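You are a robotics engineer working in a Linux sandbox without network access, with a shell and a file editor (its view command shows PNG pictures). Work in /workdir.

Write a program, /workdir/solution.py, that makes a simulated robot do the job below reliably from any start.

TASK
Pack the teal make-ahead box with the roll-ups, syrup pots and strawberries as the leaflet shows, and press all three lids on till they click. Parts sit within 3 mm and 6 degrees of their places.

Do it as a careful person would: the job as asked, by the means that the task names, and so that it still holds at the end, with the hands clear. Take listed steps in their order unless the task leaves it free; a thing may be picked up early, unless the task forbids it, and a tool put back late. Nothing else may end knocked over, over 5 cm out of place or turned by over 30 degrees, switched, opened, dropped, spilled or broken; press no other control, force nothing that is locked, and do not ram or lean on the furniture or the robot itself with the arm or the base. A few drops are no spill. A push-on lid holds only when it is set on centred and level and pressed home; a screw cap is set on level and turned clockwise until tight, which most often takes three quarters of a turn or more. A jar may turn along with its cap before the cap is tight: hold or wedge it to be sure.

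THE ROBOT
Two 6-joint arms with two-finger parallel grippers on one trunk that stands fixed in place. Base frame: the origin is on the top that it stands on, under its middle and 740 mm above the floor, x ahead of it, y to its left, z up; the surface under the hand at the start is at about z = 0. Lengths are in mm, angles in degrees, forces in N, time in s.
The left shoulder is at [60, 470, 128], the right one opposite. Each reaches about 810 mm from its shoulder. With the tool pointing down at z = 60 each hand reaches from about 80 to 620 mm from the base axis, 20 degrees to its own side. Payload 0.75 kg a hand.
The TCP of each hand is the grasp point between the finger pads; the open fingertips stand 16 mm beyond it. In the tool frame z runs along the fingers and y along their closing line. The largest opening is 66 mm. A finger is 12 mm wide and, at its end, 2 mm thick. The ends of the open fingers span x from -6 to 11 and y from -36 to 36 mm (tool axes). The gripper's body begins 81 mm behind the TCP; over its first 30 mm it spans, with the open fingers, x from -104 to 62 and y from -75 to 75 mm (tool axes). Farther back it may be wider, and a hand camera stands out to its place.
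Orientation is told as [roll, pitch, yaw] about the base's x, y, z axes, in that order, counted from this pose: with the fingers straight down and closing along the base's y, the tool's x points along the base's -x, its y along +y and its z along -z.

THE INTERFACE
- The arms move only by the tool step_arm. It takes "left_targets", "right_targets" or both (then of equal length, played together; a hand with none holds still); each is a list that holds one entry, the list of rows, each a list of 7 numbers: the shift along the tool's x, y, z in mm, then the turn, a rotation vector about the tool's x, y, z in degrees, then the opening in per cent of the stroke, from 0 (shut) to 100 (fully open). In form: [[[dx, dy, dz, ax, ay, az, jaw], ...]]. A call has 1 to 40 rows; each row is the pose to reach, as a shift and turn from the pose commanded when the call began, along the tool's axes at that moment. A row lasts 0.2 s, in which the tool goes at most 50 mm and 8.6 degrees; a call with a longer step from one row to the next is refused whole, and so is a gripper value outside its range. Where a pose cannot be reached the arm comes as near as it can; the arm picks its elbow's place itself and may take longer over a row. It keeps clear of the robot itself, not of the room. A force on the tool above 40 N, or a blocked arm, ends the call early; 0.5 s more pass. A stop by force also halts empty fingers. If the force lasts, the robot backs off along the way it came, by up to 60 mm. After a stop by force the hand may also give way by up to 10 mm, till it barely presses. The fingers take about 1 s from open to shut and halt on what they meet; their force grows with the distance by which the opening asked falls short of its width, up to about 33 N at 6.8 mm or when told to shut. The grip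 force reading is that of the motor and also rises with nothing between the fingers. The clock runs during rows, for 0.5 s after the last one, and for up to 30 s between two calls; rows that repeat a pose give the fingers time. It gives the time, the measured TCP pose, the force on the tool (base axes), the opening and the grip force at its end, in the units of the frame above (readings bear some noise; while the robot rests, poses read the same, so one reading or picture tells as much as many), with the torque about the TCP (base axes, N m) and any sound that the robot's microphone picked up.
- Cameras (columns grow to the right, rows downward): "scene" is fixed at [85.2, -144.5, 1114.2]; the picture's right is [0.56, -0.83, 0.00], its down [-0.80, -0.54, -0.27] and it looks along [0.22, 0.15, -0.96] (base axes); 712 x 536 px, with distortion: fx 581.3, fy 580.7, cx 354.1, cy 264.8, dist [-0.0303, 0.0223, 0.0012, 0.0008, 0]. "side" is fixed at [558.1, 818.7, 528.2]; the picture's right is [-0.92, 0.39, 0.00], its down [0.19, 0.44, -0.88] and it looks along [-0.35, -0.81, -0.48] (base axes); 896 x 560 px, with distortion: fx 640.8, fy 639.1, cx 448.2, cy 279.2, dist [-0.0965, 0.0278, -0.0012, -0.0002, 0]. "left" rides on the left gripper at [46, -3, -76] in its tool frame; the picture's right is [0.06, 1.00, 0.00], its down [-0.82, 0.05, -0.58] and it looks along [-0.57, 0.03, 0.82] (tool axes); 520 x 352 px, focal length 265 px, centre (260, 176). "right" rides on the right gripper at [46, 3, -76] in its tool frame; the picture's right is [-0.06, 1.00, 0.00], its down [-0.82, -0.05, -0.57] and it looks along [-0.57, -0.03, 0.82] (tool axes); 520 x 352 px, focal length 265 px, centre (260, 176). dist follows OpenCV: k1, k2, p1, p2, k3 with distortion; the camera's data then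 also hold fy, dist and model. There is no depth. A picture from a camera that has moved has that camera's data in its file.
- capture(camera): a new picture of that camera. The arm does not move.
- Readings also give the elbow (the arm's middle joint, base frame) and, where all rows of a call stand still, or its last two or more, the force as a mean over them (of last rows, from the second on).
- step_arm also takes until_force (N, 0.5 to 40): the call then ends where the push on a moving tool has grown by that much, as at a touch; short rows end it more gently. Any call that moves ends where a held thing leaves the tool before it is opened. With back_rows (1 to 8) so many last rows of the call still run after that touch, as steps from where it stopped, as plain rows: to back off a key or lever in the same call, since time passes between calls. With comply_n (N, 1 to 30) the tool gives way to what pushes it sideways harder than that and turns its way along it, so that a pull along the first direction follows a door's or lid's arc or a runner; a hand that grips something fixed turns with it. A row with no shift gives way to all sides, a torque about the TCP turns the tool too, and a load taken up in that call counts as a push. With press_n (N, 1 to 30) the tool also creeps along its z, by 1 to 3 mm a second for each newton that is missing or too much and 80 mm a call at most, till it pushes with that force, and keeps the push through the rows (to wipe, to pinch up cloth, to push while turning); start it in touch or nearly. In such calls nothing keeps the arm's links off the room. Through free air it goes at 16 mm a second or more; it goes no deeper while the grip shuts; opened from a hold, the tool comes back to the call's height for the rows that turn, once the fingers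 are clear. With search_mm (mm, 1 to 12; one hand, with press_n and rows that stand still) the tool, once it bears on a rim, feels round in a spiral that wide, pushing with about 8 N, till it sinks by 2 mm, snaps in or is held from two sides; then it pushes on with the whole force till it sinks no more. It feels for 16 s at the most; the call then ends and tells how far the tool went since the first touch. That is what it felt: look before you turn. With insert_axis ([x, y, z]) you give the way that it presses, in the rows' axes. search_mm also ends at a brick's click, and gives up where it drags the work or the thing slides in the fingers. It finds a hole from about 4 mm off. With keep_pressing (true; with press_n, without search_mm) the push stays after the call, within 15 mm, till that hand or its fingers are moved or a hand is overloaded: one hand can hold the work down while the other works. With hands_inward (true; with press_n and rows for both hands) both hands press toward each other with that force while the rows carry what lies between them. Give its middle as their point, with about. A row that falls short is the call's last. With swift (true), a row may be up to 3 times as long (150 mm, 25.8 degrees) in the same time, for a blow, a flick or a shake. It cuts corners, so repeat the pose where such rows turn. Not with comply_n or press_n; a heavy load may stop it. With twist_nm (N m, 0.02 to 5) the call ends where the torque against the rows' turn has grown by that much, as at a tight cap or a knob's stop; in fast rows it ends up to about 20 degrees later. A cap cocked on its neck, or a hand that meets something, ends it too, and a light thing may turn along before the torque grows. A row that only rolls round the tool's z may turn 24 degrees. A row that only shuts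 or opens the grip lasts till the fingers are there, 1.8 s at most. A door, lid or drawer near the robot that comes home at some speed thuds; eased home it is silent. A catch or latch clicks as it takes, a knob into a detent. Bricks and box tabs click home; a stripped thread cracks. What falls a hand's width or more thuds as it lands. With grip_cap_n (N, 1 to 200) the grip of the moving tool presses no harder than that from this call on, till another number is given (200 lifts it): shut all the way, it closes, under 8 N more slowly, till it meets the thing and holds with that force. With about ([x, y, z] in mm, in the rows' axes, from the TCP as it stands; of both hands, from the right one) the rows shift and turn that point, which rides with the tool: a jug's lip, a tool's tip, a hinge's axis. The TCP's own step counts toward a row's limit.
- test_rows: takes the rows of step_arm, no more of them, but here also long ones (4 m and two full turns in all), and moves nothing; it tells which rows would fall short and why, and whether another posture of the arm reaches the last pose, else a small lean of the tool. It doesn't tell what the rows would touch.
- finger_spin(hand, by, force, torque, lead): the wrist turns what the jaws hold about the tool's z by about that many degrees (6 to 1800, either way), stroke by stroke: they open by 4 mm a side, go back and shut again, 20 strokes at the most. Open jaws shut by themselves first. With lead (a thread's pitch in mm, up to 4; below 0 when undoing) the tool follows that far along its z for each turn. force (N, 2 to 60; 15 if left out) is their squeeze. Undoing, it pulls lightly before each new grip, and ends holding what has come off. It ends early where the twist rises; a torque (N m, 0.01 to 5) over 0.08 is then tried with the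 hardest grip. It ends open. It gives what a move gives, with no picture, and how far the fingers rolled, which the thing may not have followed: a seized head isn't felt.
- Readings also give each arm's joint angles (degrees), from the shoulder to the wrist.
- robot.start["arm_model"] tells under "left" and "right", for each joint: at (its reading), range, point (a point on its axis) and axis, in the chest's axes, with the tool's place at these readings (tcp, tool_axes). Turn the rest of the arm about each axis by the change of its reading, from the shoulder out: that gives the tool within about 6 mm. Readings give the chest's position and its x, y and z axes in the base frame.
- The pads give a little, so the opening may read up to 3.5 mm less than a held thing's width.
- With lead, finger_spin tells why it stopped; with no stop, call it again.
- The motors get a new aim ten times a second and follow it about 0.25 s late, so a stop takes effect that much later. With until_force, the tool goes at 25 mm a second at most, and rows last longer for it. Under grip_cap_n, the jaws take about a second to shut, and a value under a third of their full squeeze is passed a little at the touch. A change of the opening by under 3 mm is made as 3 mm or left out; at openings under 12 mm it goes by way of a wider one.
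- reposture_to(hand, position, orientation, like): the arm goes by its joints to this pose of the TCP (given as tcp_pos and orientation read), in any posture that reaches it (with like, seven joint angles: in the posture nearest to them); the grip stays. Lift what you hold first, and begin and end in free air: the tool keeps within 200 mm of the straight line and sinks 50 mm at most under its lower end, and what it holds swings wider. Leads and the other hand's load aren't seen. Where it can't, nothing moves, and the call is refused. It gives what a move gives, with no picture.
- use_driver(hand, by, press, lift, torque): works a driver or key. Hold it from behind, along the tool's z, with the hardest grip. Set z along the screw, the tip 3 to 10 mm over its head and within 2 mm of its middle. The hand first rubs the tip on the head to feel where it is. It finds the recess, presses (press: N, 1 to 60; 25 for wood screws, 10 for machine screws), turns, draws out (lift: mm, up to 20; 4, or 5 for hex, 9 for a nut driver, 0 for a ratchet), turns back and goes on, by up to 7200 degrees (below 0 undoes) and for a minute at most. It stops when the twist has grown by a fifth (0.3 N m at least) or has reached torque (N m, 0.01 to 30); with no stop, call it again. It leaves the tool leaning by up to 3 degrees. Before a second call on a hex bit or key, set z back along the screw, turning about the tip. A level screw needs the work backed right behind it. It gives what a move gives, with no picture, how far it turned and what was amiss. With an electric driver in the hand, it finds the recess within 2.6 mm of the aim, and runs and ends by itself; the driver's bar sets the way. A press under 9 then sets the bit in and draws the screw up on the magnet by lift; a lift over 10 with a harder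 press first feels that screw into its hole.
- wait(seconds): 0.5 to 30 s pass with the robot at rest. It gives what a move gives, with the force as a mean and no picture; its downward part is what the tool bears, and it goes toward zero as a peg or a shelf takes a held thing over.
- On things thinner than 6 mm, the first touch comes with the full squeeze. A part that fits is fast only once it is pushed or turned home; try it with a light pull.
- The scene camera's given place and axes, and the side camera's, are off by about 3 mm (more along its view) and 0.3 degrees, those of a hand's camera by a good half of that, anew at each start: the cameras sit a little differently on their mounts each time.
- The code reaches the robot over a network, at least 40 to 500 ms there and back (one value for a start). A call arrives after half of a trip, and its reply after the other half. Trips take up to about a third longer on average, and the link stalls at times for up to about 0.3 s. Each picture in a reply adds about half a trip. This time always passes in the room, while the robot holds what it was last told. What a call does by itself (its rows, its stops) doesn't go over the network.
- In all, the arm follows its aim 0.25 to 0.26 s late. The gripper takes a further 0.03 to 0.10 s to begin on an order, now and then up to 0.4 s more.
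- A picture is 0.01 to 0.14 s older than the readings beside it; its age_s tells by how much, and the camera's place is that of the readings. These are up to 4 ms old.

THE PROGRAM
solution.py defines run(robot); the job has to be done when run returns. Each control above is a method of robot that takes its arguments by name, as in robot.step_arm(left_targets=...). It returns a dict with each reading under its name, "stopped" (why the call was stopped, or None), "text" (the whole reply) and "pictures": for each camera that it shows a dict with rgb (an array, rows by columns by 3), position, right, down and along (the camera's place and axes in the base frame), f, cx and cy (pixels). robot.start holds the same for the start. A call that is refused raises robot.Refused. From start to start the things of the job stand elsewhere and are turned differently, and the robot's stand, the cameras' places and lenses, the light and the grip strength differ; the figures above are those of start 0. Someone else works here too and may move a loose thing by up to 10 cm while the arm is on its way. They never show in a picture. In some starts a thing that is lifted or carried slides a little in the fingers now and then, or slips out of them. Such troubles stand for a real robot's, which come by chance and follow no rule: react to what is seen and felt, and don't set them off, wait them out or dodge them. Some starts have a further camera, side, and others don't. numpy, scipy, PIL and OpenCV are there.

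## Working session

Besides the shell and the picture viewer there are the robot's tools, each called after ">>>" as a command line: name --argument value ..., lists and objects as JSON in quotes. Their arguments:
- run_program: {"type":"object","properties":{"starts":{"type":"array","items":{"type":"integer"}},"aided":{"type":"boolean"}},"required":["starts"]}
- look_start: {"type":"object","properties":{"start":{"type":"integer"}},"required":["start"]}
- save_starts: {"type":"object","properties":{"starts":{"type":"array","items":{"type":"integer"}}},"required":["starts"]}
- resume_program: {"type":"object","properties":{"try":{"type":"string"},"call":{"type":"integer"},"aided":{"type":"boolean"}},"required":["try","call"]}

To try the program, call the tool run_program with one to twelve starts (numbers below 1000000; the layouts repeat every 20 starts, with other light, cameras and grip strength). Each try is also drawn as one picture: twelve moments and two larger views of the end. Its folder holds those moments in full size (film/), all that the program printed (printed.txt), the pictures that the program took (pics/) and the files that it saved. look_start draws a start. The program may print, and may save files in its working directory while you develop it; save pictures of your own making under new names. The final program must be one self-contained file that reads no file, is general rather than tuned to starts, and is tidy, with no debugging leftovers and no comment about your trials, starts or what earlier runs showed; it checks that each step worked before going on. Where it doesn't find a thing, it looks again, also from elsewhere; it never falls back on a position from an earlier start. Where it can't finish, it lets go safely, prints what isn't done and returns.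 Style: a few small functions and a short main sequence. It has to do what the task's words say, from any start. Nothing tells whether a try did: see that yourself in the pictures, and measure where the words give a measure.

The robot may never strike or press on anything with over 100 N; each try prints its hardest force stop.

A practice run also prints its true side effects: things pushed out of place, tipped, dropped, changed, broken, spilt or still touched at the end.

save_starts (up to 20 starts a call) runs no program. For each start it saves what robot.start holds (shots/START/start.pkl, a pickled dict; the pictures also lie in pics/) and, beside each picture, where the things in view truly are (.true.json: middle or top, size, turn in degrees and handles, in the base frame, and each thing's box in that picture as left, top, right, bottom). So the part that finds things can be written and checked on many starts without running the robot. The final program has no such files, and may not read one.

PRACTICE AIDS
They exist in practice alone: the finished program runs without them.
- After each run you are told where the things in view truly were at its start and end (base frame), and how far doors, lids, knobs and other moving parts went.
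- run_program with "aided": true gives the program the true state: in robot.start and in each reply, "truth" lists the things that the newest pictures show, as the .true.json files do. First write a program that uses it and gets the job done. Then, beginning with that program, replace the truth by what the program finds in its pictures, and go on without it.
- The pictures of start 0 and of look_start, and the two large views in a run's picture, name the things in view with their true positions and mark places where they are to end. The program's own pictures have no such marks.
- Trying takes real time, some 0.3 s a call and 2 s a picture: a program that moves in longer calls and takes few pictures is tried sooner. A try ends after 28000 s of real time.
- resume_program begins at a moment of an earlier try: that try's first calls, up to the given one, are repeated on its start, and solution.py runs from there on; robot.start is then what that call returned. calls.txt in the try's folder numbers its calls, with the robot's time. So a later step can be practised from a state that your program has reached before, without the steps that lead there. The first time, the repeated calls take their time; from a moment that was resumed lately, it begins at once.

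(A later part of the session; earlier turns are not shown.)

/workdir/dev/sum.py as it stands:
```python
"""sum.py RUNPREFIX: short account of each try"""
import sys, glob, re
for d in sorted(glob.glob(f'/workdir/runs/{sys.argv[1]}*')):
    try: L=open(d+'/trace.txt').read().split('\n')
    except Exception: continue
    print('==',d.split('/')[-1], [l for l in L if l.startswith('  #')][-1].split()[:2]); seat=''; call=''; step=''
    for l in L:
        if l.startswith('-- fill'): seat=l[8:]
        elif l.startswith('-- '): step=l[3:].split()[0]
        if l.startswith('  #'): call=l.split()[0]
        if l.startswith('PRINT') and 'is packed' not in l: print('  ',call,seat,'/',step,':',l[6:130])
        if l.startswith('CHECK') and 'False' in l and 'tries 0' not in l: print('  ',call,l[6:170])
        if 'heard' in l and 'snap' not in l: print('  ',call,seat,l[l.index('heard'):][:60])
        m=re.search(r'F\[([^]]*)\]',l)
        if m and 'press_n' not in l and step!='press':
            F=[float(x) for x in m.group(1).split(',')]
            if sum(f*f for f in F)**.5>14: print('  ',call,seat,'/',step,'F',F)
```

>>> run_program --starts '[147,149,159,160,161,162,163,164,165,166,167,168]' --aided true

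```text
start 147: the program ran to its end; ended at 888 s after 562 calls; force stops 0; side effects: none; picture: runs/055_start147/film.png
truly, at the start (base frame, mm): make-ahead box middle [305.0, 90.0, 28.0], turned -14.0 degrees; long divider middle [283.0, -160.0, 27.0], turned -90.0 degrees; short divider middle [243.0, -125.0, 27.0], turned -90.0 degrees; roll-up rack middle [400.0, 482.0, 24.0], turned -89.0 degrees; french toast roll-up middle [476.0, 328.0, 22.0], turned -89.0 degrees; french toast roll-up middle [420.0, 327.0, 22.0], turned -89.0 degrees; french toast roll-up middle [365.0, 326.0, 22.0], turned -89.0 degrees; french toast roll-up middle [309.0, 325.0, 22.0], turned -89.0 degrees; syrup pot middle [258.0, 528.0, 21.0], turned 100.0 degrees; garnish strawberry middle [245.0, 359.0, 21.0], turned -89.0 degrees; syrup pot middle [265.0, 439.0, 21.0], turned 130.0 degrees; garnish strawberry middle [246.0, 284.0, 21.0], turned -89.0 degrees; syrup pot lid middle [113.0, -170.0, 5.0], turned -68.0 degrees; syrup pot lid middle [276.0, -324.0, 9.0], turned 73.0 degrees; make-ahead box lid middle [415.0, -215.0, 18.0], turned -90.0 degrees; box lid tray middle [365.0, -215.0, 8.0], turned -90.0 degrees
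truly, at the end (base frame, mm): make-ahead box middle [196.0, 76.0, 28.0], turned -90.0 degrees; long divider middle [196.0, 68.0, 27.0], turned -180.0 degrees; short divider middle [197.0, 15.0, 27.0], turned -90.0 degrees; roll-up rack middle [196.0, 130.0, 24.0], turned -90.0 degrees; french toast roll-up middle [222.0, 131.0, 21.0], turned -90.0 degrees; french toast roll-up middle [169.0, 130.0, 21.0], turned -90.0 degrees; french toast roll-up middle [261.0, 131.0, 21.0], turned -90.0 degrees; french toast roll-up middle [131.0, 130.0, 21.0], turned -90.0 degrees; syrup pot middle [150.0, -8.0, 21.0], turned -4.0 degrees; garnish strawberry middle [149.0, 39.0, 20.0], turned 0.0 degrees; syrup pot middle [244.0, -6.0, 21.0], turned 86.0 degrees; garnish strawberry middle [243.0, 40.0, 20.0], turned 0.0 degrees; syrup pot lid middle [244.0, -6.0, 36.0], turned -82.0 degrees; syrup pot lid middle [150.0, -7.0, 36.0], turned 118.0 degrees; make-ahead box lid middle [196.0, 76.0, 62.0], turned -90.0 degrees; roll-up tray middle [357.0, 396.0, 9.0], turned -89.0 degrees
The box is packed and its three lids have clicked.

start 149: the program ran to its end; ended at 1067 s after 612 calls; force stops 0; side effects: none; picture: runs/055_start149/film.png
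truly, at the start (base frame, mm): make-ahead box middle [328.0, 100.0, 28.0], turned -89.0 degrees; long divider middle [283.0, -160.0, 27.0], turned -90.0 degrees; short divider middle [243.0, -125.0, 27.0], turned -90.0 degrees; roll-up rack middle [418.0, 449.0, 25.0], turned -97.0 degrees; french toast roll-up middle [484.0, 325.0, 22.0], turned -90.0 degrees; french toast roll-up middle [428.0, 325.0, 22.0], turned -90.0 degrees; french toast roll-up middle [372.0, 325.0, 22.0], turned -90.0 degrees; french toast roll-up middle [316.0, 325.0, 22.0], turned -90.0 degrees; syrup pot middle [260.0, 510.0, 21.0], turned -90.0 degrees; garnish strawberry middle [253.0, 360.0, 21.0], turned -90.0 degrees; syrup pot middle [260.0, 435.0, 21.0], turned -90.0 degrees; garnish strawberry middle [253.0, 285.0, 21.0], turned -90.0 degrees; syrup pot lid middle [140.0, -298.0, 5.0], turned -79.0 degrees; syrup pot lid middle [255.0, -325.0, 9.0], turned -90.0 degrees; make-ahead box lid middle [415.0, -215.0, 18.0], turned -90.0 degrees; box lid tray middle [365.0, -215.0, 8.0], turned -90.0 degrees
truly, at the end (base frame, mm): make-ahead box middle [197.0, 71.0, 28.0], turned -90.0 degrees; long divider middle [197.0, 64.0, 27.0], turned 180.0 degrees; short divider middle [196.0, 11.0, 27.0], turned -90.0 degrees; roll-up rack middle [197.0, 126.0, 24.0], turned -90.0 degrees; french toast roll-up middle [224.0, 126.0, 21.0], turned -90.0 degrees; french toast roll-up middle [172.0, 125.0, 21.0], turned -90.0 degrees; french toast roll-up middle [262.0, 126.0, 21.0], turned -90.0 degrees; french toast roll-up middle [133.0, 125.0, 21.0], turned -90.0 degrees; syrup pot middle [150.0, -11.0, 21.0], turned 180.0 degrees; garnish strawberry middle [150.0, 34.0, 20.0],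 turned -1.0 degrees; syrup pot middle [244.0, -11.0, 21.0], turned -134.0 degrees; garnish strawberry middle [244.0, 33.0, 20.0], turned 3.0 degrees; syrup pot lid middle [244.0, -11.0, 35.0], turned 85.0 degrees; syrup pot lid middle [150.0, -11.0, 35.0], turned -46.0 degrees; make-ahead box lid middle [197.0, 71.0, 62.0], turned -90.0 degrees; roll-up tray middle [365.0, 395.0, 9.0], turned -90.0 degrees
The box is packed and its three lids have clicked.

start 159: the program ran to its end; ended at 959 s after 577 calls; force stops 0; side effects: none; picture: runs/055_start159/film.png
truly, at the start (base frame, mm): make-ahead box middle [299.0, -30.0, 28.0], turned 4.0 degrees; long divider middle [283.0, -260.0, 27.0], turned -90.0 degrees; short divider middle [243.0, -225.0, 27.0], turned -90.0 degrees; roll-up rack middle [410.0, 380.0, 24.0], turned -90.0 degrees; french toast roll-up middle [484.0, 225.0, 22.0], turned -90.0 degrees; french toast roll-up middle [428.0, 225.0, 22.0], turned -90.0 degrees; french toast roll-up middle [372.0, 225.0, 22.0], turned -90.0 degrees; french toast roll-up middle [316.0, 225.0, 22.0], turned -90.0 degrees; syrup pot middle [260.0, 410.0, 21.0], turned -90.0 degrees; garnish strawberry middle [253.0, 260.0, 21.0], turned -90.0 degrees; syrup pot middle [260.0, 335.0, 21.0], turned -90.0 degrees; garnish strawberry middle [253.0, 185.0, 21.0], turned -90.0 degrees; syrup pot lid middle [94.0, -338.0, 5.0], turned -48.0 degrees; syrup pot lid middle [255.0, -425.0, 9.0], turned -90.0 degrees; make-ahead box lid middle [415.0, -315.0, 18.0], turned -90.0 degrees; make-ahead box leaflet middle [630.0, -10.0, 133.0], turned -90.0 degrees
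truly, at the end (base frame, mm): make-ahead box middle [192.0, -4.0, 28.0], turned -90.0 degrees; long divider middle [192.0, -12.0, 27.0], turned 180.0 degrees; short divider middle [193.0, -64.0, 27.0], turned -90.0 degrees; roll-up rack middle [193.0, 50.0, 24.0], turned -91.0 degrees; french toast roll-up middle [218.0, 50.0, 21.0], turned -91.0 degrees; french toast roll-up middle [168.0, 50.0, 21.0], turned -91.0 degrees; french toast roll-up middle [257.0, 49.0, 21.0], turned -90.0 degrees; french toast roll-up middle [128.0, 51.0, 21.0], turned -91.0 degrees; syrup pot middle [146.0, -86.0, 21.0], turned -119.0 degrees; garnish strawberry middle [146.0, -40.0, 20.0], turned 0.0 degrees; syrup pot middle [239.0, -86.0, 21.0], turned -44.0 degrees; garnish strawberry middle [239.0, -42.0, 20.0], turned 1.0 degrees; syrup pot lid middle [240.0, -86.0, 36.0], turned 28.0 degrees; syrup pot lid middle [146.0, -86.0, 35.0], turned -30.0 degrees; make-ahead box lid middle [192.0, -4.0, 62.0], turned -90.0 degrees; box lid tray middle [365.0, -315.0, 8.0], turned -90.0 degrees
The box is packed and its three lids have clicked.

start 160: the program ran to its end; ended at 1249 s after 686 calls; force stops 0; side effects: none; picture: runs/055_start160/film.png
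truly, at the start (base frame, mm): make-ahead box middle [344.0, -11.0, 28.0], turned -83.0 degrees; long divider middle [283.0, -260.0, 27.0], turned -90.0 degrees; short divider middle [243.0, -225.0, 27.0], turned -90.0 degrees; roll-up rack middle [395.0, 359.0, 24.0], turned 87.0 degrees; french toast roll-up middle [484.0, 225.0, 22.0], turned -90.0 degrees; french toast roll-up middle [428.0, 225.0, 22.0], turned -90.0 degrees; french toast roll-up middle [372.0, 225.0, 22.0], turned -90.0 degrees; french toast roll-up middle [316.0, 225.0, 22.0], turned -90.0 degrees; syrup pot middle [260.0, 410.0, 21.0], turned -90.0 degrees; garnish strawberry middle [253.0, 260.0, 21.0], turned -90.0 degrees; syrup pot middle [260.0, 335.0, 21.0], turned -90.0 degrees; garnish strawberry middle [253.0, 185.0, 21.0], turned -90.0 degrees; syrup pot lid middle [132.0, -285.0, 5.0], turned 85.0 degrees; syrup pot lid middle [264.0, -447.0, 9.0], turned -79.0 degrees; make-ahead box lid middle [415.0, -315.0, 18.0], turned -90.0 degrees; make-ahead box leaflet middle [630.0, -10.0, 133.0], turned -90.0 degrees
truly, at the end (base frame, mm): make-ahead box middle [187.0, 6.0, 28.0], turned -90.0 degrees; long divider middle [188.0, -2.0, 27.0], turned -179.0 degrees; short divider middle [188.0, -54.0, 27.0], turned -90.0 degrees; roll-up rack middle [186.0, 59.0, 24.0], turned 90.0 degrees; french toast roll-up middle [213.0, 59.0, 21.0], turned 90.0 degrees; french toast roll-up middle [159.0, 60.0, 21.0], turned -90.0 degrees; french toast roll-up middle [251.0, 61.0, 21.0], turned -90.0 degrees; french toast roll-up middle [121.0, 57.0, 21.0], turned -90.0 degrees; syrup pot middle [141.0, -76.0, 21.0], turned -136.0 degrees; garnish strawberry middle [142.0, -31.0, 20.0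], turned 0.0 degrees; syrup pot middle [235.0, -76.0, 21.0], turned -60.0 degrees; garnish strawberry middle [234.0, -32.0, 20.0], turned 1.0 degrees; syrup pot lid middle [235.0, -76.0, 36.0], turned 99.0 degrees; syrup pot lid middle [141.0, -76.0, 35.0], turned -49.0 degrees; make-ahead box lid middle [187.0, 6.0, 63.0], turned -90.0 degrees; box lid tray middle [365.0, -315.0, 8.0], turned -90.0 degrees
Setback: the box is not where it was
The box is packed and its three lids have clicked.

start 161: the program ran to its end; ended at 937 s after 593 calls; force stops 0; side effects: none; picture: runs/055_start161/film.png
truly, at the start (base frame, mm): make-ahead box middle [362.0, -19.0, 28.0], turned -93.0 degrees; long divider middle [130.0, -268.0, 23.0], turned -130.0 degrees; short divider middle [243.0, -225.0, 27.0], turned -90.0 degrees; roll-up rack middle [410.0, 380.0, 24.0], turned -90.0 degrees; french toast roll-up middle [484.0, 225.0, 22.0], turned -90.0 degrees; french toast roll-up middle [428.0, 225.0, 22.0], turned -90.0 degrees; french toast roll-up middle [372.0, 225.0, 22.0], turned -90.0 degrees; french toast roll-up middle [316.0, 225.0, 22.0], turned -90.0 degrees; syrup pot middle [240.0, 425.0, 21.0], turned 82.0 degrees; garnish strawberry middle [253.0, 260.0, 21.0], turned -90.0 degrees; syrup pot middle [260.0, 335.0, 21.0], turned -90.0 degrees; garnish strawberry middle [253.0, 185.0, 21.0], turned -90.0 degrees; syrup pot lid middle [245.0, -345.0, 9.0], turned -90.0 degrees; syrup pot lid middle [261.0, -447.0, 9.0], turned 12.0 degrees; make-ahead box lid middle [415.0, -315.0, 18.0], turned -90.0 degrees; roll-up tray middle [365.0, 295.0, 9.0], turned -90.0 degrees
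truly, at the end (base frame, mm): make-ahead box middle [196.0, 4.0, 28.0], turned -90.0 degrees; long divider middle [196.0, -4.0, 27.0], turned 180.0 degrees; short divider middle [196.0, -57.0, 27.0], turned -90.0 degrees; roll-up rack middle [195.0, 59.0, 24.0], turned -90.0 degrees; french toast roll-up middle [220.0, 58.0, 21.0], turned -90.0 degrees; french toast roll-up middle [168.0, 58.0, 21.0], turned -90.0 degrees; french toast roll-up middle [259.0, 58.0, 21.0], turned -90.0 degrees; french toast roll-up middle [131.0, 60.0, 21.0], turned -90.0 degrees; syrup pot middle [149.0, -78.0, 21.0], turned 21.0 degrees; garnish strawberry middle [148.0, -33.0, 20.0], turned -1.0 degrees; syrup pot middle [243.0, -79.0, 21.0], turned -44.0 degrees; garnish strawberry middle [243.0, -32.0, 20.0], turned 0.0 degrees; syrup pot lid middle [243.0, -79.0, 35.0], turned -30.0 degrees; syrup pot lid middle [149.0, -78.0, 35.0], turned 41.0 degrees; make-ahead box lid middle [196.0, 4.0, 62.0], turned -90.0 degrees; box lid tray middle [365.0, -315.0, 8.0], turned -90.0 degrees
The box is packed and its three lids have clicked.

start 162: the program ran to its end; ended at 1012 s after 644 calls; force stops 0; side effects: none; picture: runs/055_start162/film.png
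truly, at the start (base frame, mm): make-ahead box middle [314.0, 85.0, 28.0], turned -93.0 degrees; long divider middle [283.0, -160.0, 27.0], turned -90.0 degrees; short divider middle [243.0, -125.0, 27.0], turned -90.0 degrees; roll-up rack middle [400.0, 489.0, 24.0], turned -90.0 degrees; french toast roll-up middle [474.0, 334.0, 22.0], turned -90.0 degrees; french toast roll-up middle [418.0, 334.0, 22.0], turned -90.0 degrees; french toast roll-up middle [362.0, 334.0, 22.0], turned -90.0 degrees; french toast roll-up middle [306.0, 334.0, 22.0], turned -90.0 degrees; syrup pot middle [250.0, 519.0, 21.0], turned -90.0 degrees; garnish strawberry middle [244.0, 369.0, 21.0], turned -90.0 degrees; syrup pot middle [266.0, 442.0, 21.0], turned -26.0 degrees; garnish strawberry middle [244.0, 294.0, 21.0], turned -90.0 degrees; syrup pot lid middle [104.0, -283.0, 5.0], turned -76.0 degrees; syrup pot lid middle [255.0, -325.0, 9.0], turned -90.0 degrees; make-ahead box lid middle [411.0, -180.0, 18.0], turned 89.0 degrees; roll-up tray middle [356.0, 404.0, 9.0], turned -90.0 degrees
truly, at the end (base frame, mm): make-ahead box middle [189.0, 75.0, 28.0], turned -90.0 degrees; long divider middle [189.0, 67.0, 27.0], turned -180.0 degrees; short divider middle [190.0, 15.0, 27.0], turned -90.0 degrees; roll-up rack middle [189.0, 130.0, 24.0], turned -90.0 degrees; french toast roll-up middle [215.0, 129.0, 21.0], turned -89.0 degrees; french toast roll-up middle [162.0, 129.0, 21.0], turned -90.0 degrees; french toast roll-up middle [254.0, 130.0, 21.0], turned -90.0 degrees; french toast roll-up middle [125.0, 128.0, 21.0], turned -90.0 degrees; syrup pot middle [143.0, -8.0, 21.0], turned 165.0 degrees; garnish strawberry middle [141.0, 39.0, 20.0], turned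 5.0 degrees; syrup pot middle [237.0, -8.0, 21.0], turned -65.0 degrees; garnish strawberry middle [236.0, 39.0, 20.0], turned 0.0 degrees; syrup pot lid middle [238.0, -7.0, 36.0], turned -46.0 degrees; syrup pot lid middle [143.0, -8.0, 35.0], turned -49.0 degrees; make-ahead box lid middle [189.0, 75.0, 62.0], turned 90.0 degrees; roll-up tray middle [356.0, 404.0, 9.0], turned -90.0 degrees
Setback: the box is not where it was
Setback: stopped in row 9 (left hand): the held thing left the tool; the commanded pose is now the measured one
Setback: stopped in row 7 (left hand): the held thing left the tool; the commanded pose is now the measured one
The box is packed and its three lids have clicked.

start 163: the program ran to its end; ended at 1091 s after 592 calls; force stops 0; side effects: none; picture: runs/055_start163/film.png
truly, at the start (base frame, mm): make-ahead box middle [363.0, -5.0, 28.0], turned -92.0 degrees; long divider middle [283.0, -260.0, 27.0], turned -90.0 degrees; short divider middle [243.0, -225.0, 27.0], turned -90.0 degrees; roll-up rack middle [410.0, 380.0, 24.0], turned -90.0 degrees; french toast roll-up middle [484.0, 225.0, 22.0], turned -90.0 degrees; french toast roll-up middle [428.0, 225.0, 22.0], turned -90.0 degrees; french toast roll-up middle [372.0, 225.0, 22.0], turned -90.0 degrees; french toast roll-up middle [316.0, 225.0, 22.0], turned -90.0 degrees; syrup pot middle [239.0, 432.0, 21.0], turned -100.0 degrees; garnish strawberry middle [253.0, 260.0, 21.0], turned -90.0 degrees; syrup pot middle [260.0, 335.0, 21.0], turned -90.0 degrees; garnish strawberry middle [253.0, 185.0, 21.0], turned -90.0 degrees; syrup pot lid middle [139.0, -303.0, 5.0], turned 36.0 degrees; syrup pot lid middle [255.0, -425.0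, 9.0], turned -90.0 degrees; make-ahead box lid middle [415.0, -315.0, 18.0], turned -90.0 degrees; roll-up tray middle [365.0, 295.0, 9.0], turned -90.0 degrees
truly, at the end (base frame, mm): make-ahead box middle [193.0, 7.0, 28.0], turned -90.0 degrees; long divider middle [193.0, -1.0, 27.0], turned 0.0 degrees; short divider middle [193.0, -53.0, 27.0], turned -90.0 degrees; roll-up rack middle [192.0, 61.0, 24.0], turned -90.0 degrees; french toast roll-up middle [217.0, 60.0, 21.0], turned -90.0 degrees; french toast roll-up middle [167.0, 61.0, 21.0], turned -90.0 degrees; french toast roll-up middle [256.0, 61.0, 21.0], turned -90.0 degrees; french toast roll-up middle [128.0, 63.0, 21.0], turned -90.0 degrees; syrup pot middle [146.0, -75.0, 21.0], turned -175.0 degrees; garnish strawberry middle [145.0, -31.0, 20.0], turned 0.0 degrees; syrup pot middle [240.0, -75.0, 21.0], turned -60.0 degrees; garnish strawberry middle [240.0, -30.0, 20.0], turned 1.0 degrees; syrup pot lid middle [240.0, -75.0, 35.0], turned 66.0 degrees; syrup pot lid middle [146.0, -75.0, 35.0], turned -30.0 degrees; make-ahead box lid middle [193.0, 7.0, 63.0], turned -90.0 degrees; box lid tray middle [365.0, -315.0, 8.0], turned -90.0 degrees
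The box is packed and its three lids have clicked.

start 164: the program ran to its end; ended at 1222 s after 588 calls; force stops 0; side effects: none; picture: runs/055_start164/film.png
truly, at the start (base frame, mm): make-ahead box middle [337.0, -18.0, 28.0], turned -92.0 degrees; long divider middle [283.0, -260.0, 27.0], turned -90.0 degrees; short divider middle [243.0, -225.0, 27.0], turned -90.0 degrees; roll-up rack middle [399.0, 349.0, 25.0], turned -87.0 degrees; french toast roll-up middle [484.0, 225.0, 22.0], turned -90.0 degrees; french toast roll-up middle [428.0, 225.0, 22.0], turned -90.0 degrees; french toast roll-up middle [372.0, 225.0, 22.0], turned -90.0 degrees; french toast roll-up middle [316.0, 225.0, 22.0], turned -90.0 degrees; syrup pot middle [269.0, 432.0, 21.0], turned 171.0 degrees; garnish strawberry middle [253.0, 260.0, 21.0], turned -90.0 degrees; syrup pot middle [260.0, 335.0, 21.0], turned -90.0 degrees; garnish strawberry middle [253.0, 185.0, 21.0], turned -90.0 degrees; syrup pot lid middle [110.0, -269.0, 5.0], turned -92.0 degrees; syrup pot lid middle [255.0, -425.0, 9.0], turned -90.0 degrees; make-ahead box lid middle [415.0, -315.0, 18.0], turned -90.0 degrees; roll-up tray middle [365.0, 295.0, 9.0], turned -90.0 degrees
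truly, at the end (base frame, mm): make-ahead box middle [191.0, 3.0, 28.0], turned -91.0 degrees; long divider middle [191.0, -4.0, 27.0], turned -1.0 degrees; short divider middle [190.0, -57.0, 27.0], turned -91.0 degrees; roll-up rack middle [192.0, 58.0, 24.0], turned -91.0 degrees; french toast roll-up middle [219.0, 56.0, 21.0], turned 89.0 degrees; french toast roll-up middle [167.0, 58.0, 21.0], turned -91.0 degrees; french toast roll-up middle [257.0, 58.0, 21.0], turned -91.0 degrees; french toast roll-up middle [127.0, 58.0, 21.0], turned -91.0 degrees; syrup pot middle [143.0, -78.0, 21.0], turned 95.0 degrees; garnish strawberry middle [143.0, -32.0, 20.0], turned -1.0 degrees; syrup pot middle [237.0, -79.0, 21.0], turned -111.0 degrees; garnish strawberry middle [237.0, -35.0, 20.0], turned 0.0 degrees; syrup pot lid middle [237.0, -79.0, 35.0], turned -49.0 degrees; syrup pot lid middle [143.0, -78.0, 35.0], turned -16.0 degrees; make-ahead box lid middle [191.0, 3.0, 63.0], turned -91.0 degrees; box lid tray middle [365.0, -315.0, 8.0], turned -90.0 degrees
Setback: the syrup pot is not where it was
The box is packed and its three lids have clicked.

start 165: the program ran to its end; ended at 1012 s after 620 calls; force stops 0; side effects: none; picture: runs/055_start165/film.png
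truly, at the start (base frame, mm): make-ahead box middle [294.0, -12.0, 28.0], turned -5.0 degrees; long divider middle [283.0, -260.0, 27.0], turned -90.0 degrees; short divider middle [243.0, -225.0, 27.0], turned -90.0 degrees; roll-up rack middle [410.0, 380.0, 24.0], turned -90.0 degrees; french toast roll-up middle [485.0, 254.0, 22.0], turned 108.0 degrees; french toast roll-up middle [430.0, 225.0, 22.0], turned -90.0 degrees; french toast roll-up middle [374.0, 225.0, 22.0], turned -90.0 degrees; french toast roll-up middle [318.0, 225.0, 22.0], turned -90.0 degrees; syrup pot middle [260.0, 410.0, 21.0], turned -90.0 degrees; garnish strawberry middle [253.0, 260.0, 21.0], turned -90.0 degrees; syrup pot middle [260.0, 335.0, 21.0], turned -90.0 degrees; garnish strawberry middle [253.0, 185.0, 21.0], turned -90.0 degrees; syrup pot lid middle [112.0, -308.0, 5.0], turned -100.0 degrees; syrup pot lid middle [255.0, -425.0, 9.0], turned -90.0 degrees; make-ahead box lid middle [415.0, -315.0, 18.0], turned -90.0 degrees; roll-up tray middle [365.0, 295.0, 9.0], turned -90.0 degrees
truly, at the end (base frame, mm): make-ahead box middle [198.0, 4.0, 28.0], turned -89.0 degrees; long divider middle [198.0, -4.0, 27.0], turned 0.0 degrees; short divider middle [199.0, -56.0, 27.0], turned -89.0 degrees; roll-up rack middle [198.0, 59.0, 24.0], turned -90.0 degrees; french toast roll-up middle [223.0, 59.0, 21.0], turned 90.0 degrees; french toast roll-up middle [173.0, 57.0, 21.0], turned -90.0 degrees; french toast roll-up middle [263.0, 58.0, 21.0], turned -90.0 degrees; french toast roll-up middle [135.0, 58.0, 21.0], turned -90.0 degrees; syrup pot middle [152.0, -78.0, 21.0], turned -103.0 degrees; garnish strawberry middle [153.0, -34.0, 20.0], turned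 1.0 degrees; syrup pot middle [247.0, -77.0, 21.0], turned -43.0 degrees; garnish strawberry middle [246.0, -32.0, 20.0], turned 1.0 degrees; syrup pot lid middle [246.0, -77.0, 36.0], turned -39.0 degrees; syrup pot lid middle [152.0, -78.0, 35.0], turned -29.0 degrees; make-ahead box lid middle [198.0, 4.0, 62.0], turned -89.0 degrees; box lid tray middle [365.0, -315.0, 8.0], turned -90.0 degrees
Setback: the roll-up is not where it was
The box is packed and its three lids have clicked.

start 166: the program ran to its end; ended at 1050 s after 608 calls; force stops 0; side effects: none; picture: runs/055_start166/film.png
truly, at the start (base frame, mm): make-ahead box middle [367.0, -14.0, 28.0], turned -90.0 degrees; long divider middle [113.0, -264.0, 23.0], turned -69.0 degrees; short divider middle [243.0, -225.0, 27.0], turned -90.0 degrees; roll-up rack middle [391.0, 386.0, 24.0], turned -86.0 degrees; french toast roll-up middle [475.0, 236.0, 22.0], turned -86.0 degrees; french toast roll-up middle [419.0, 232.0, 22.0], turned -86.0 degrees; french toast roll-up middle [363.0, 229.0, 22.0], turned -86.0 degrees; french toast roll-up middle [307.0, 225.0, 22.0], turned -86.0 degrees; syrup pot middle [240.0, 407.0, 21.0], turned -86.0 degrees; garnish strawberry middle [242.0, 256.0, 21.0], turned -86.0 degrees; syrup pot middle [264.0, 330.0, 21.0], turned -148.0 degrees; garnish strawberry middle [247.0, 182.0, 21.0], turned -86.0 degrees; syrup pot lid middle [245.0, -345.0, 9.0], turned -90.0 degrees; syrup pot lid middle [272.0, -441.0, 9.0], turned -143.0 degrees; make-ahead box lid middle [415.0, -315.0, 18.0], turned -90.0 degrees; make-ahead box leaflet middle [635.0, -3.0, 133.0], turned -90.0 degrees
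truly, at the end (base frame, mm): make-ahead box middle [198.0, 1.0, 28.0], turned -90.0 degrees; long divider middle [198.0, -7.0, 27.0], turned -180.0 degrees; short divider middle [198.0, -59.0, 27.0], turned -90.0 degrees; roll-up rack middle [197.0, 56.0, 24.0], turned -90.0 degrees; french toast roll-up middle [222.0, 56.0, 21.0], turned -90.0 degrees; french toast roll-up middle [173.0, 55.0, 21.0], turned -90.0 degrees; french toast roll-up middle [260.0, 56.0, 21.0], turned -90.0 degrees; french toast roll-up middle [132.0, 57.0, 21.0], turned -90.0 degrees; syrup pot middle [151.0, -81.0, 21.0], turned -91.0 degrees; garnish strawberry middle [153.0, -34.0, 20.0], turned 3.0 degrees; syrup pot middle [245.0, -80.0, 21.0], turned -103.0 degrees; garnish strawberry middle [245.0, -35.0, 20.0], turned 1.0 degrees; syrup pot lid middle [245.0, -80.0, 35.0], turned -30.0 degrees; syrup pot lid middle [151.0, -81.0, 35.0], turned -68.0 degrees; make-ahead box lid middle [198.0, 2.0, 63.0], turned -90.0 degrees; box lid tray middle [365.0, -315.0, 8.0], turned -90.0 degrees
Setback: the box is not where it was
The box is packed and its three lids have clicked.

start 167: the program ran to its end; ended at 978 s after 570 calls; force stops 0; side effects: none; picture: runs/055_start167/film.png
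truly, at the start (base frame, mm): make-ahead box middle [305.0, 90.0, 28.0], turned -13.0 degrees; long divider middle [283.0, -160.0, 27.0], turned -90.0 degrees; short divider middle [243.0, -125.0, 27.0], turned -90.0 degrees; roll-up rack middle [400.0, 482.0, 24.0], turned -89.0 degrees; french toast roll-up middle [476.0, 328.0, 22.0], turned -89.0 degrees; french toast roll-up middle [420.0, 327.0, 22.0], turned -89.0 degrees; french toast roll-up middle [364.0, 327.0, 22.0], turned -89.0 degrees; french toast roll-up middle [308.0, 326.0, 22.0], turned -89.0 degrees; syrup pot middle [258.0, 528.0, 21.0], turned 100.0 degrees; garnish strawberry middle [245.0, 359.0, 21.0], turned -89.0 degrees; syrup pot middle [265.0, 439.0, 21.0], turned 130.0 degrees; garnish strawberry middle [246.0, 284.0, 21.0], turned -89.0 degrees; syrup pot lid middle [113.0, -170.0, 5.0], turned -68.0 degrees; syrup pot lid middle [276.0, -324.0, 9.0], turned 73.0 degrees; make-ahead box lid middle [415.0, -215.0, 18.0], turned -90.0 degrees; roll-up tray middle [356.0, 396.0, 9.0], turned -89.0 degrees
truly, at the end (base frame, mm): make-ahead box middle [199.0, 78.0, 28.0], turned -88.0 degrees; long divider middle [199.0, 70.0, 27.0], turned -178.0 degrees; short divider middle [200.0, 18.0, 27.0], turned -88.0 degrees; roll-up rack middle [198.0, 134.0, 24.0], turned -88.0 degrees; french toast roll-up middle [223.0, 135.0, 21.0], turned -88.0 degrees; french toast roll-up middle [173.0, 132.0, 21.0], turned -88.0 degrees; french toast roll-up middle [261.0, 135.0, 21.0], turned -88.0 degrees; french toast roll-up middle [133.0, 132.0, 21.0], turned -88.0 degrees; syrup pot middle [154.0, -5.0, 21.0], turned -4.0 degrees; garnish strawberry middle [154.0, 41.0, 20.0], turned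 0.0 degrees; syrup pot middle [248.0, -3.0, 21.0], turned 86.0 degrees; garnish strawberry middle [247.0, 42.0, 20.0], turned 3.0 degrees; syrup pot lid middle [248.0, -3.0, 36.0], turned -82.0 degrees; syrup pot lid middle [154.0, -5.0, 35.0], turned 119.0 degrees; make-ahead box lid middle [199.0, 78.0, 63.0], turned -88.0 degrees; roll-up tray middle [356.0, 396.0, 9.0], turned -89.0 degrees
The box is packed and its three lids have clicked.

start 168: the program ran to its end; ended at 1002 s after 624 calls; force stops 0; side effects: none; picture: runs/055_start168/film.png
truly, at the start (base frame, mm): make-ahead box middle [363.0, -12.0, 28.0], turned -23.0 degrees; long divider middle [283.0, -260.0, 27.0], turned -90.0 degrees; short divider middle [243.0, -225.0, 27.0], turned -90.0 degrees; roll-up rack middle [410.0, 380.0, 24.0], turned -90.0 degrees; french toast roll-up middle [484.0, 225.0, 22.0], turned -90.0 degrees; french toast roll-up middle [428.0, 225.0, 22.0], turned -90.0 degrees; french toast roll-up middle [372.0, 225.0, 22.0], turned -90.0 degrees; french toast roll-up middle [316.0, 225.0, 22.0], turned -90.0 degrees; syrup pot middle [260.0, 410.0, 21.0], turned -90.0 degrees; garnish strawberry middle [253.0, 260.0, 21.0], turned -90.0 degrees; syrup pot middle [260.0, 335.0, 21.0], turned -90.0 degrees; garnish strawberry middle [253.0, 185.0, 21.0], turned -90.0 degrees; syrup pot lid middle [53.0, -272.0, 5.0], turned 47.0 degrees; syrup pot lid middle [255.0, -425.0, 9.0], turned -90.0 degrees; make-ahead box lid middle [415.0, -315.0, 18.0], turned -90.0 degrees; roll-up tray middle [365.0, 295.0, 9.0], turned -90.0 degrees
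truly, at the end (base frame, mm): make-ahead box middle [192.0, 6.0, 28.0], turned -90.0 degrees; long divider middle [193.0, -1.0, 27.0], turned -180.0 degrees; short divider middle [193.0, -53.0, 27.0], turned -89.0 degrees; roll-up rack middle [192.0, 62.0, 24.0], turned -89.0 degrees; french toast roll-up middle [219.0, 60.0, 21.0], turned 91.0 degrees; french toast roll-up middle [167.0, 61.0, 21.0], turned -89.0 degrees; french toast roll-up middle [256.0, 62.0, 21.0], turned -90.0 degrees; french toast roll-up middle [127.0, 60.0, 21.0], turned -89.0 degrees; syrup pot middle [146.0, -76.0, 21.0], turned -137.0 degrees; garnish strawberry middle [145.0, -30.0, 20.0], turned 1.0 degrees; syrup pot middle [240.0, -75.0, 21.0], turned -61.0 degrees; garnish strawberry middle [239.0, -31.0, 20.0], turned 0.0 degrees; syrup pot lid middle [240.0, -75.0, 35.0], turned 108.0 degrees; syrup pot lid middle [146.0, -76.0, 35.0], turned -30.0 degrees; make-ahead box lid middle [192.0, 6.0, 63.0], turned -89.0 degrees; box lid tray middle [365.0, -315.0, 8.0], turned -90.0 degrees
Setback: the box is not where it was
The box is packed and its three lids have clicked.
```

```bash
cd /workdir; python3 dev/sum.py 055 | cut -c1-200; python3 dev/score.py 055
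```

```text
== 055_start147 ['#562', 't=888']
== 055_start149 ['#612', 't=1067']
   #216 roll-up False offset [4.68 1.38 0.53] tries 1 rel [3.9 0.9 1.  0.  0.5 0.2] TRUE in box (-56.0 -65.0 21.0 | 0.0 tilt 0.0) 13
== 055_start159 ['#577', 't=958']
== 055_start160 ['#686', 't=1249']
   #94 long divider / carry : Setback: the box is not where it was
   #99 box False offset [40.54  0.04  0.09] tries 1 rel [ 2.  40.5 -0.1 -0.  -0.  -0.1]
   #104 box False offset [40.24  0.2   0.16] tries 1 rel [ 0.6 40.2 -0.2 -0.1 -0.1  0.1]
   #268 roll-up False offset [3.27 0.95 0.32] tries 1 rel [2.2 1.1 0.7 0.1 0.3 0.1] TRUE in box (-56.0 -66.0 21.0 | 0.0 tilt 0.0) 9
   #282 rack False offset [2.25 0.99 0.21] tries 1 rel [ -1.9  -1.6   0.8   0.1  -0.2 179.8] TRUE in box (-55.0 -2.0 4.0 | 180.0 tilt 0.0) 0
   #286 rack False offset [2.03 1.05 0.18] tries 1 rel [ -1.7  -1.5   0.8   0.1  -0.2 179.8] TRUE in box (-55.0 -2.0 4.0 | 180.0 tilt 0.0) 0
   #623 strawberry False offset [3.21 0.54 1.57] tries 1 rel [ 2.2 -2.4  0.5 -0.   0.2 -1.6] TRUE in box (39.0 -44.0 4.3 | 88.0 tilt 0.0) 0
== 055_start161 ['#593', 't=937']
== 055_start162 ['#644', 't=1012']
   #42 box / approach : Setback: the box is not where it was
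   #62 box / carry : Setback: stopped in row 9 (left hand): the held thing left the tool; the commanded pose is now the measured one
   #69 box False offset [97.04  1.13  2.86] tries 1 rel [-54.1  80.5   0.4   0.1   0.3  -2.8]
   #325 roll-up / carry : Setback: stopped in row 7 (left hand): the held thing left the tool; the commanded pose is now the measured one
   #333 roll-up False offset [241.88   1.59   0.35] tries 1 rel [ 202.1 -263.7    1.6    0.    -0.    -0.4] TRUE in box (-258.0 288.0 22.0 | 0.0 tilt 0.0) 90
   #567 strawberry False offset [2.24 0.04 3.98] tries 1 rel [-0.8  2.1 -0.1 -0.4 -0.3 -4. ] TRUE in box (32.0 -49.0 4.3 | 90.0 tilt 0.0) 18
== 055_start163 ['#592', 't=1090']
== 055_start164 ['#588', 't=1221']
   #317 syrup pot / approach : Setback: the syrup pot is not where it was
== 055_start165 ['#620', 't=1012']
   #246 rack False offset [1.77 1.28 0.27] tries 1 rel [ -2.1   0.9   0.8   0.3   0.3 179.9] TRUE in box (-56.0 0.0 4.0 | 0.0 tilt 0.0) 0
   #252 rack False offset [1.74 1.34 0.26] tries 1 rel [ -2.2   0.8   0.9   0.2   0.4 179.9] TRUE in box (-56.0 0.0 4.0 | 0.0 tilt 0.0) 0
   #314 roll-up / grasp : Setback: the roll-up is not where it was
== 055_start166 ['#608', 't=1050']
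   #42 box / approach : Setback: the box is not where it was
   #545 strawberry False offset [2.65 0.45 0.62] tries 1 rel [ 0.7 -2.6  0.4  0.3 -0.1  0.6] TRUE in box (38.0 -46.0 4.3 | 91.0 tilt 0.0) 0
== 055_start167 ['#570', 't=978']
== 055_start168 ['#624', 't=1002']
   #72 box / approach : Setback: the box is not where it was
   #83 box False offset [56.6   0.38  0.18] tries 1 rel [29.1 48.5  0.1  0.   0.1 -0.1]
055_start147  divid: 1.4 divid: 2.1 rack: 1.2 roll-: 1.1 0.3 2.5 0.3 pot: 2.0 2.2 lid: 2.2 2.0 straw: 0.9 1.0 lid: 1.0
055_start149  divid: 0.0 divid: 1.0 rack: 0.7 roll-: 0.3 0.3 0.7 1.3 pot: 0.8 0.2 lid: 0.2 0.8 straw: 1.9 1.9 lid: 0.0
055_start159  divid: 0.0 divid: 0.7 rack: 0.3 roll-: 0.3 1.1 1.6 0.7 pot: 0.8 0.2 lid: 1.0 0.8 straw: 1.0 1.9 lid: 1.0
055_start160  divid: 1.0 divid: 1.2 rack: 1.6 roll-: 1.3 1.9 0.7 3.8! pot: 0.8 1.3 lid: 1.3 0.8 straw: 2.2 1.9 lid: 1.4
055_start161  divid: 1.0 divid: 0.7 rack: 1.2 roll-: 2.2 2.0 2.3 2.5 pot: 2.1 0.8 lid: 0.8 2.1 straw: 1.0 0.1 lid: 1.0
055_start162  divid: 0.0 divid: 0.7 rack: 0.7 roll-: 0.3 1.1 1.1 0.9 pot: 1.3 1.3 lid: 2.2 1.3 straw: 1.5/5° 0.1 lid: 0.0
055_start163  divid: 0.0 divid: 0.7 rack: 1.0 roll-: 2.5 0.3 1.2 1.9 pot: 0.8 0.8 lid: 0.8 0.8 straw: 2.1 0.9 lid: 1.0
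055_start164  divid: 1.0 divid: 0.7 rack: 0.7 roll-: 1.3 1.2 1.2 0.9 pot: 1.1 1.7 lid: 1.7 1.1 straw: 0.5 1.1 lid: 1.0
055_start165  divid: 0.1 divid: 0.7 rack: 1.0 roll-: 0.8 2.2 2.3 2.2 pot: 0.8 0.4 lid: 0.4 0.8 straw: 1.7 0.8 lid: 1.0
055_start166  divid: 0.0 divid: 0.7 rack: 1.2 roll-: 2.2 1.1 2.3 2.5 pot: 0.8 1.8 lid: 1.8 0.8 straw: 2.3 0.1 lid: 1.0
055_start167  divid: 0.3 divid: 1.3 rack: 2.0 roll-: 1.8 2.1 0.5 2.0 pot: 1.7 0.9 lid: 0.9 1.7 straw: 1.0 1.6 lid: 2.2
055_start168  divid: 1.4 divid: 2.0 rack: 1.7 roll-: 0.9 1.3 1.7 0.9 pot: 1.3 2.1 lid: 2.1 1.3 straw: 0.1 0.9 lid: 1.0
```

```bash
cd /workdir; ls; wc -l dev/src/*.py; python3 dev/final.py 055 | head -80
```

```text
dev
pics
runs
shots
solution.py
start0
w
  172 dev/src/a_geometry.py
  222 dev/src/b_vision.py
  216 dev/src/c_parts.py
   70 dev/src/d_belief.py
  244 dev/src/e_arm.py
  282 dev/src/f_room.py
  585 dev/src/g_job.py
 1791 total
055147  ra(-0.7 0.4|-0.7 0.8) ro(-1.7 1.3|-0.8 1.5) ro(0.3 -0.4|-0.4 0.3) ro(-0.7 0.3|-0.8 0.6) ro(-0.7 -0.5|-0.5 0.1) st(-0.1 1.0|0.5 -0.2) st(0.9 0.0|0.6 -0.4)
055149  ra(-0.7 -0.4|-1.2 0.5) ro(-0.7 0.1|-0.9 0.8) ro(1.3 0.4|0.1 1.0) ro(0.3 0.1|-0.4 1.2) ro(0.3 0.3|-0.2 1.2) st(1.9 0.0|1.7 0.2) st(1.9 0.0|0.8 0.6)
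055159  ra(0.3 0.0|0.1 0.1) ro(1.3 0.8|0.3 0.7) ro(-0.7 0.2|-0.9 0.0) ro(0.3 -0.1|-0.2 -0.5) ro(0.3 1.1|-0.3 0.8) st(1.9 0.0|1.8 -0.4) st(-0.1 1.0|0.1 0.7)
055160  ra(1.3 -1.0|1.3 -0.3) ro(-0.7 -0.2|-0.8 0.3) ro(3.3 -1.8|1.9 -0.8) ro(1.3 -0.1|0.8 0.4) ro(0.3 -1.9|-0.6 -0.9) st(1.9 0.0|2.3 -0.7) st(0.9 2.0|0.4 1.6)
055161  ra(-0.7 -1.0|-0.7 -0.6) ro(-0.7 -2.2|0.4 0.1) ro(-1.7 -1.8|-1.7 -1.3) ro(-0.7 -2.1|-0.9 -1.3) ro(-0.7 -1.9|-0.6 -1.3) st(-0.1 0.0|0.2 0.1) st(-0.1 -1.0|0.9 -0.2)
055162  ra(-0.7 0.0|-1.1 0.9) ro(-0.7 0.8|-0.6 1.5) ro(0.3 -0.8|-0.2 0.2) ro(0.3 -0.1|-0.0 0.2) ro(-0.7 -0.9|-0.9 0.2) st(-0.1 0.0|0.2 -0.3) st(-1.1 -1.0|-0.4 -0.0)
055163  ra(0.3 -1.0|-0.1 -0.6) ro(0.1 -1.2|-0.8 -0.0) ro(-1.3 -0.8|-1.9 -1.3) ro(1.3 -2.1|0.7 -1.4) ro(0.3 0.1|-0.3 0.1) st(0.9 0.0|1.1 -0.8) st(1.9 -1.0|1.8 -1.1)
055164  ra(-0.7 0.0|-0.1 0.7) ro(-1.1 0.9|-0.9 1.4) ro(0.4 -0.8|-0.2 0.0) ro(0.8 1.0|0.9 1.3) ro(-0.3 1.1|-0.3 1.4) st(1.1 -0.3|1.6 -0.9) st(-0.3 -0.4|0.5 -0.1)
055165  ra(-0.3 0.4|-0.6 0.6) ro(0.8 1.3|0.2 1.4) ro(-0.7 1.6|-1.1 1.4) ro(-0.1 -0.7|-0.6 -0.0) ro(0.5 1.5|0.3 1.4) st(0.7 0.4|-0.2 0.1) st(1.1 1.3|0.6 0.9)
055166  ra(-0.7 -0.4|-0.6 -0.4) ro(-0.3 -1.6|0.4 0.5) ro(-1.3 -1.3|-1.3 -1.0) ro(-0.3 -1.7|-1.0 -1.0) ro(0.7 1.1|0.4 0.4) st(-0.1 0.0|1.1 0.2) st(-1.1 2.0|-0.3 1.6)
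055167  ra(-1.7 0.4|-1.9 0.6) ro(-1.2 -0.7|-0.6 1.4) ro(-1.2 0.1|-1.7 0.2) ro(-1.8 -0.7|-1.6 -0.1) ro(-0.6 1.5|-0.8 1.4) st(1.6 -0.3|1.4 -0.2) st(-0.7 0.7|-0.9 1.0)
055168  ra(-1.7 0.0|-1.7 0.5) ro(-1.7 -0.2|-0.8 1.2) ro(0.3 -0.8|-0.3 -0.1) ro(0.3 0.9|0.4 1.2) ro(-0.7 1.1|-0.6 1.3) st(0.9 0.0|1.6 -0.8) st(-0.1 0.0|0.2 -0.1)
('rack', (-54.3, 0)) 12 true [-0.5  -0.21] [0.8  0.53] believed [-0.61  0.23] [0.81 0.52] diff sd [0.27 0.27] max 1.7
('roll-up', (-54.3, 64.15)) 12 true [-0.54 -0.06] [0.87 1.1 ] believed [-0.4   0.91] [0.52 0.55] diff sd [0.69 0.78] max 2.3
('roll-up', (-54.3, -64.15)) 12 true [-0.09 -0.55] [1.35 0.94] believed [-0.64 -0.12] [1.01 0.8 ] diff sd [0.39 0.47] max 3.8
('roll-up', (-54.3, 26.1)) 12 true [ 0.09 -0.44] [0.84 1.01] believed [-0.23  0.06] [0.77 0.9 ] diff sd [0.31 0.36] max 2.5
('roll-up', (-54.3, -26.1)) 12 true [-0.1   0.22] [0.54 1.2 ] believed [-0.37  0.5 ] [0.38 0.87] diff sd [0.32 0.53] max 2.0
('syrup pot', (82.8, 47)) 12 true [-0.78  0.39] [0.59 0.55] believed [-0.34  0.29] [0.46 0.37] diff sd [0.65 0.54] max 2.1
('syrup pot', (82.8, -47)) 12 true [-0.83  0.32] [0.42 0.61] believed [-0.21  0.07] [0.65 0.44] diff sd [0.72 0.7 ] max 2.1
('strawberry', (36.1, 47)) 12 true [0.87 0.06] [0.79 0.33] believed [ 1.11 -0.3 ] [0.74 0.41] diff sd [0.52 0.44] max 1.9
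('strawberry', (36.1, -47)) 12 true [0.27 0.31] [1.01 1.05] believed [0.35 0.38] [0.68 0.8 ] diff sd [0.61 0.48] max 2.3
('long divider', (8, 0)) 12 true [-0.37  0.17] [0.49 0.44] believed [-0.45  0.2 ] [0.2  0.39] diff sd [0.42 0.3 ] max 1.4
('short divider', (60.7, 0)) 12 true [-0.67  0.18] [0.42 0.61] believed [-0.21  0.19] [0.52 0.38] diff sd [0.56 0.46] max 2.0
```

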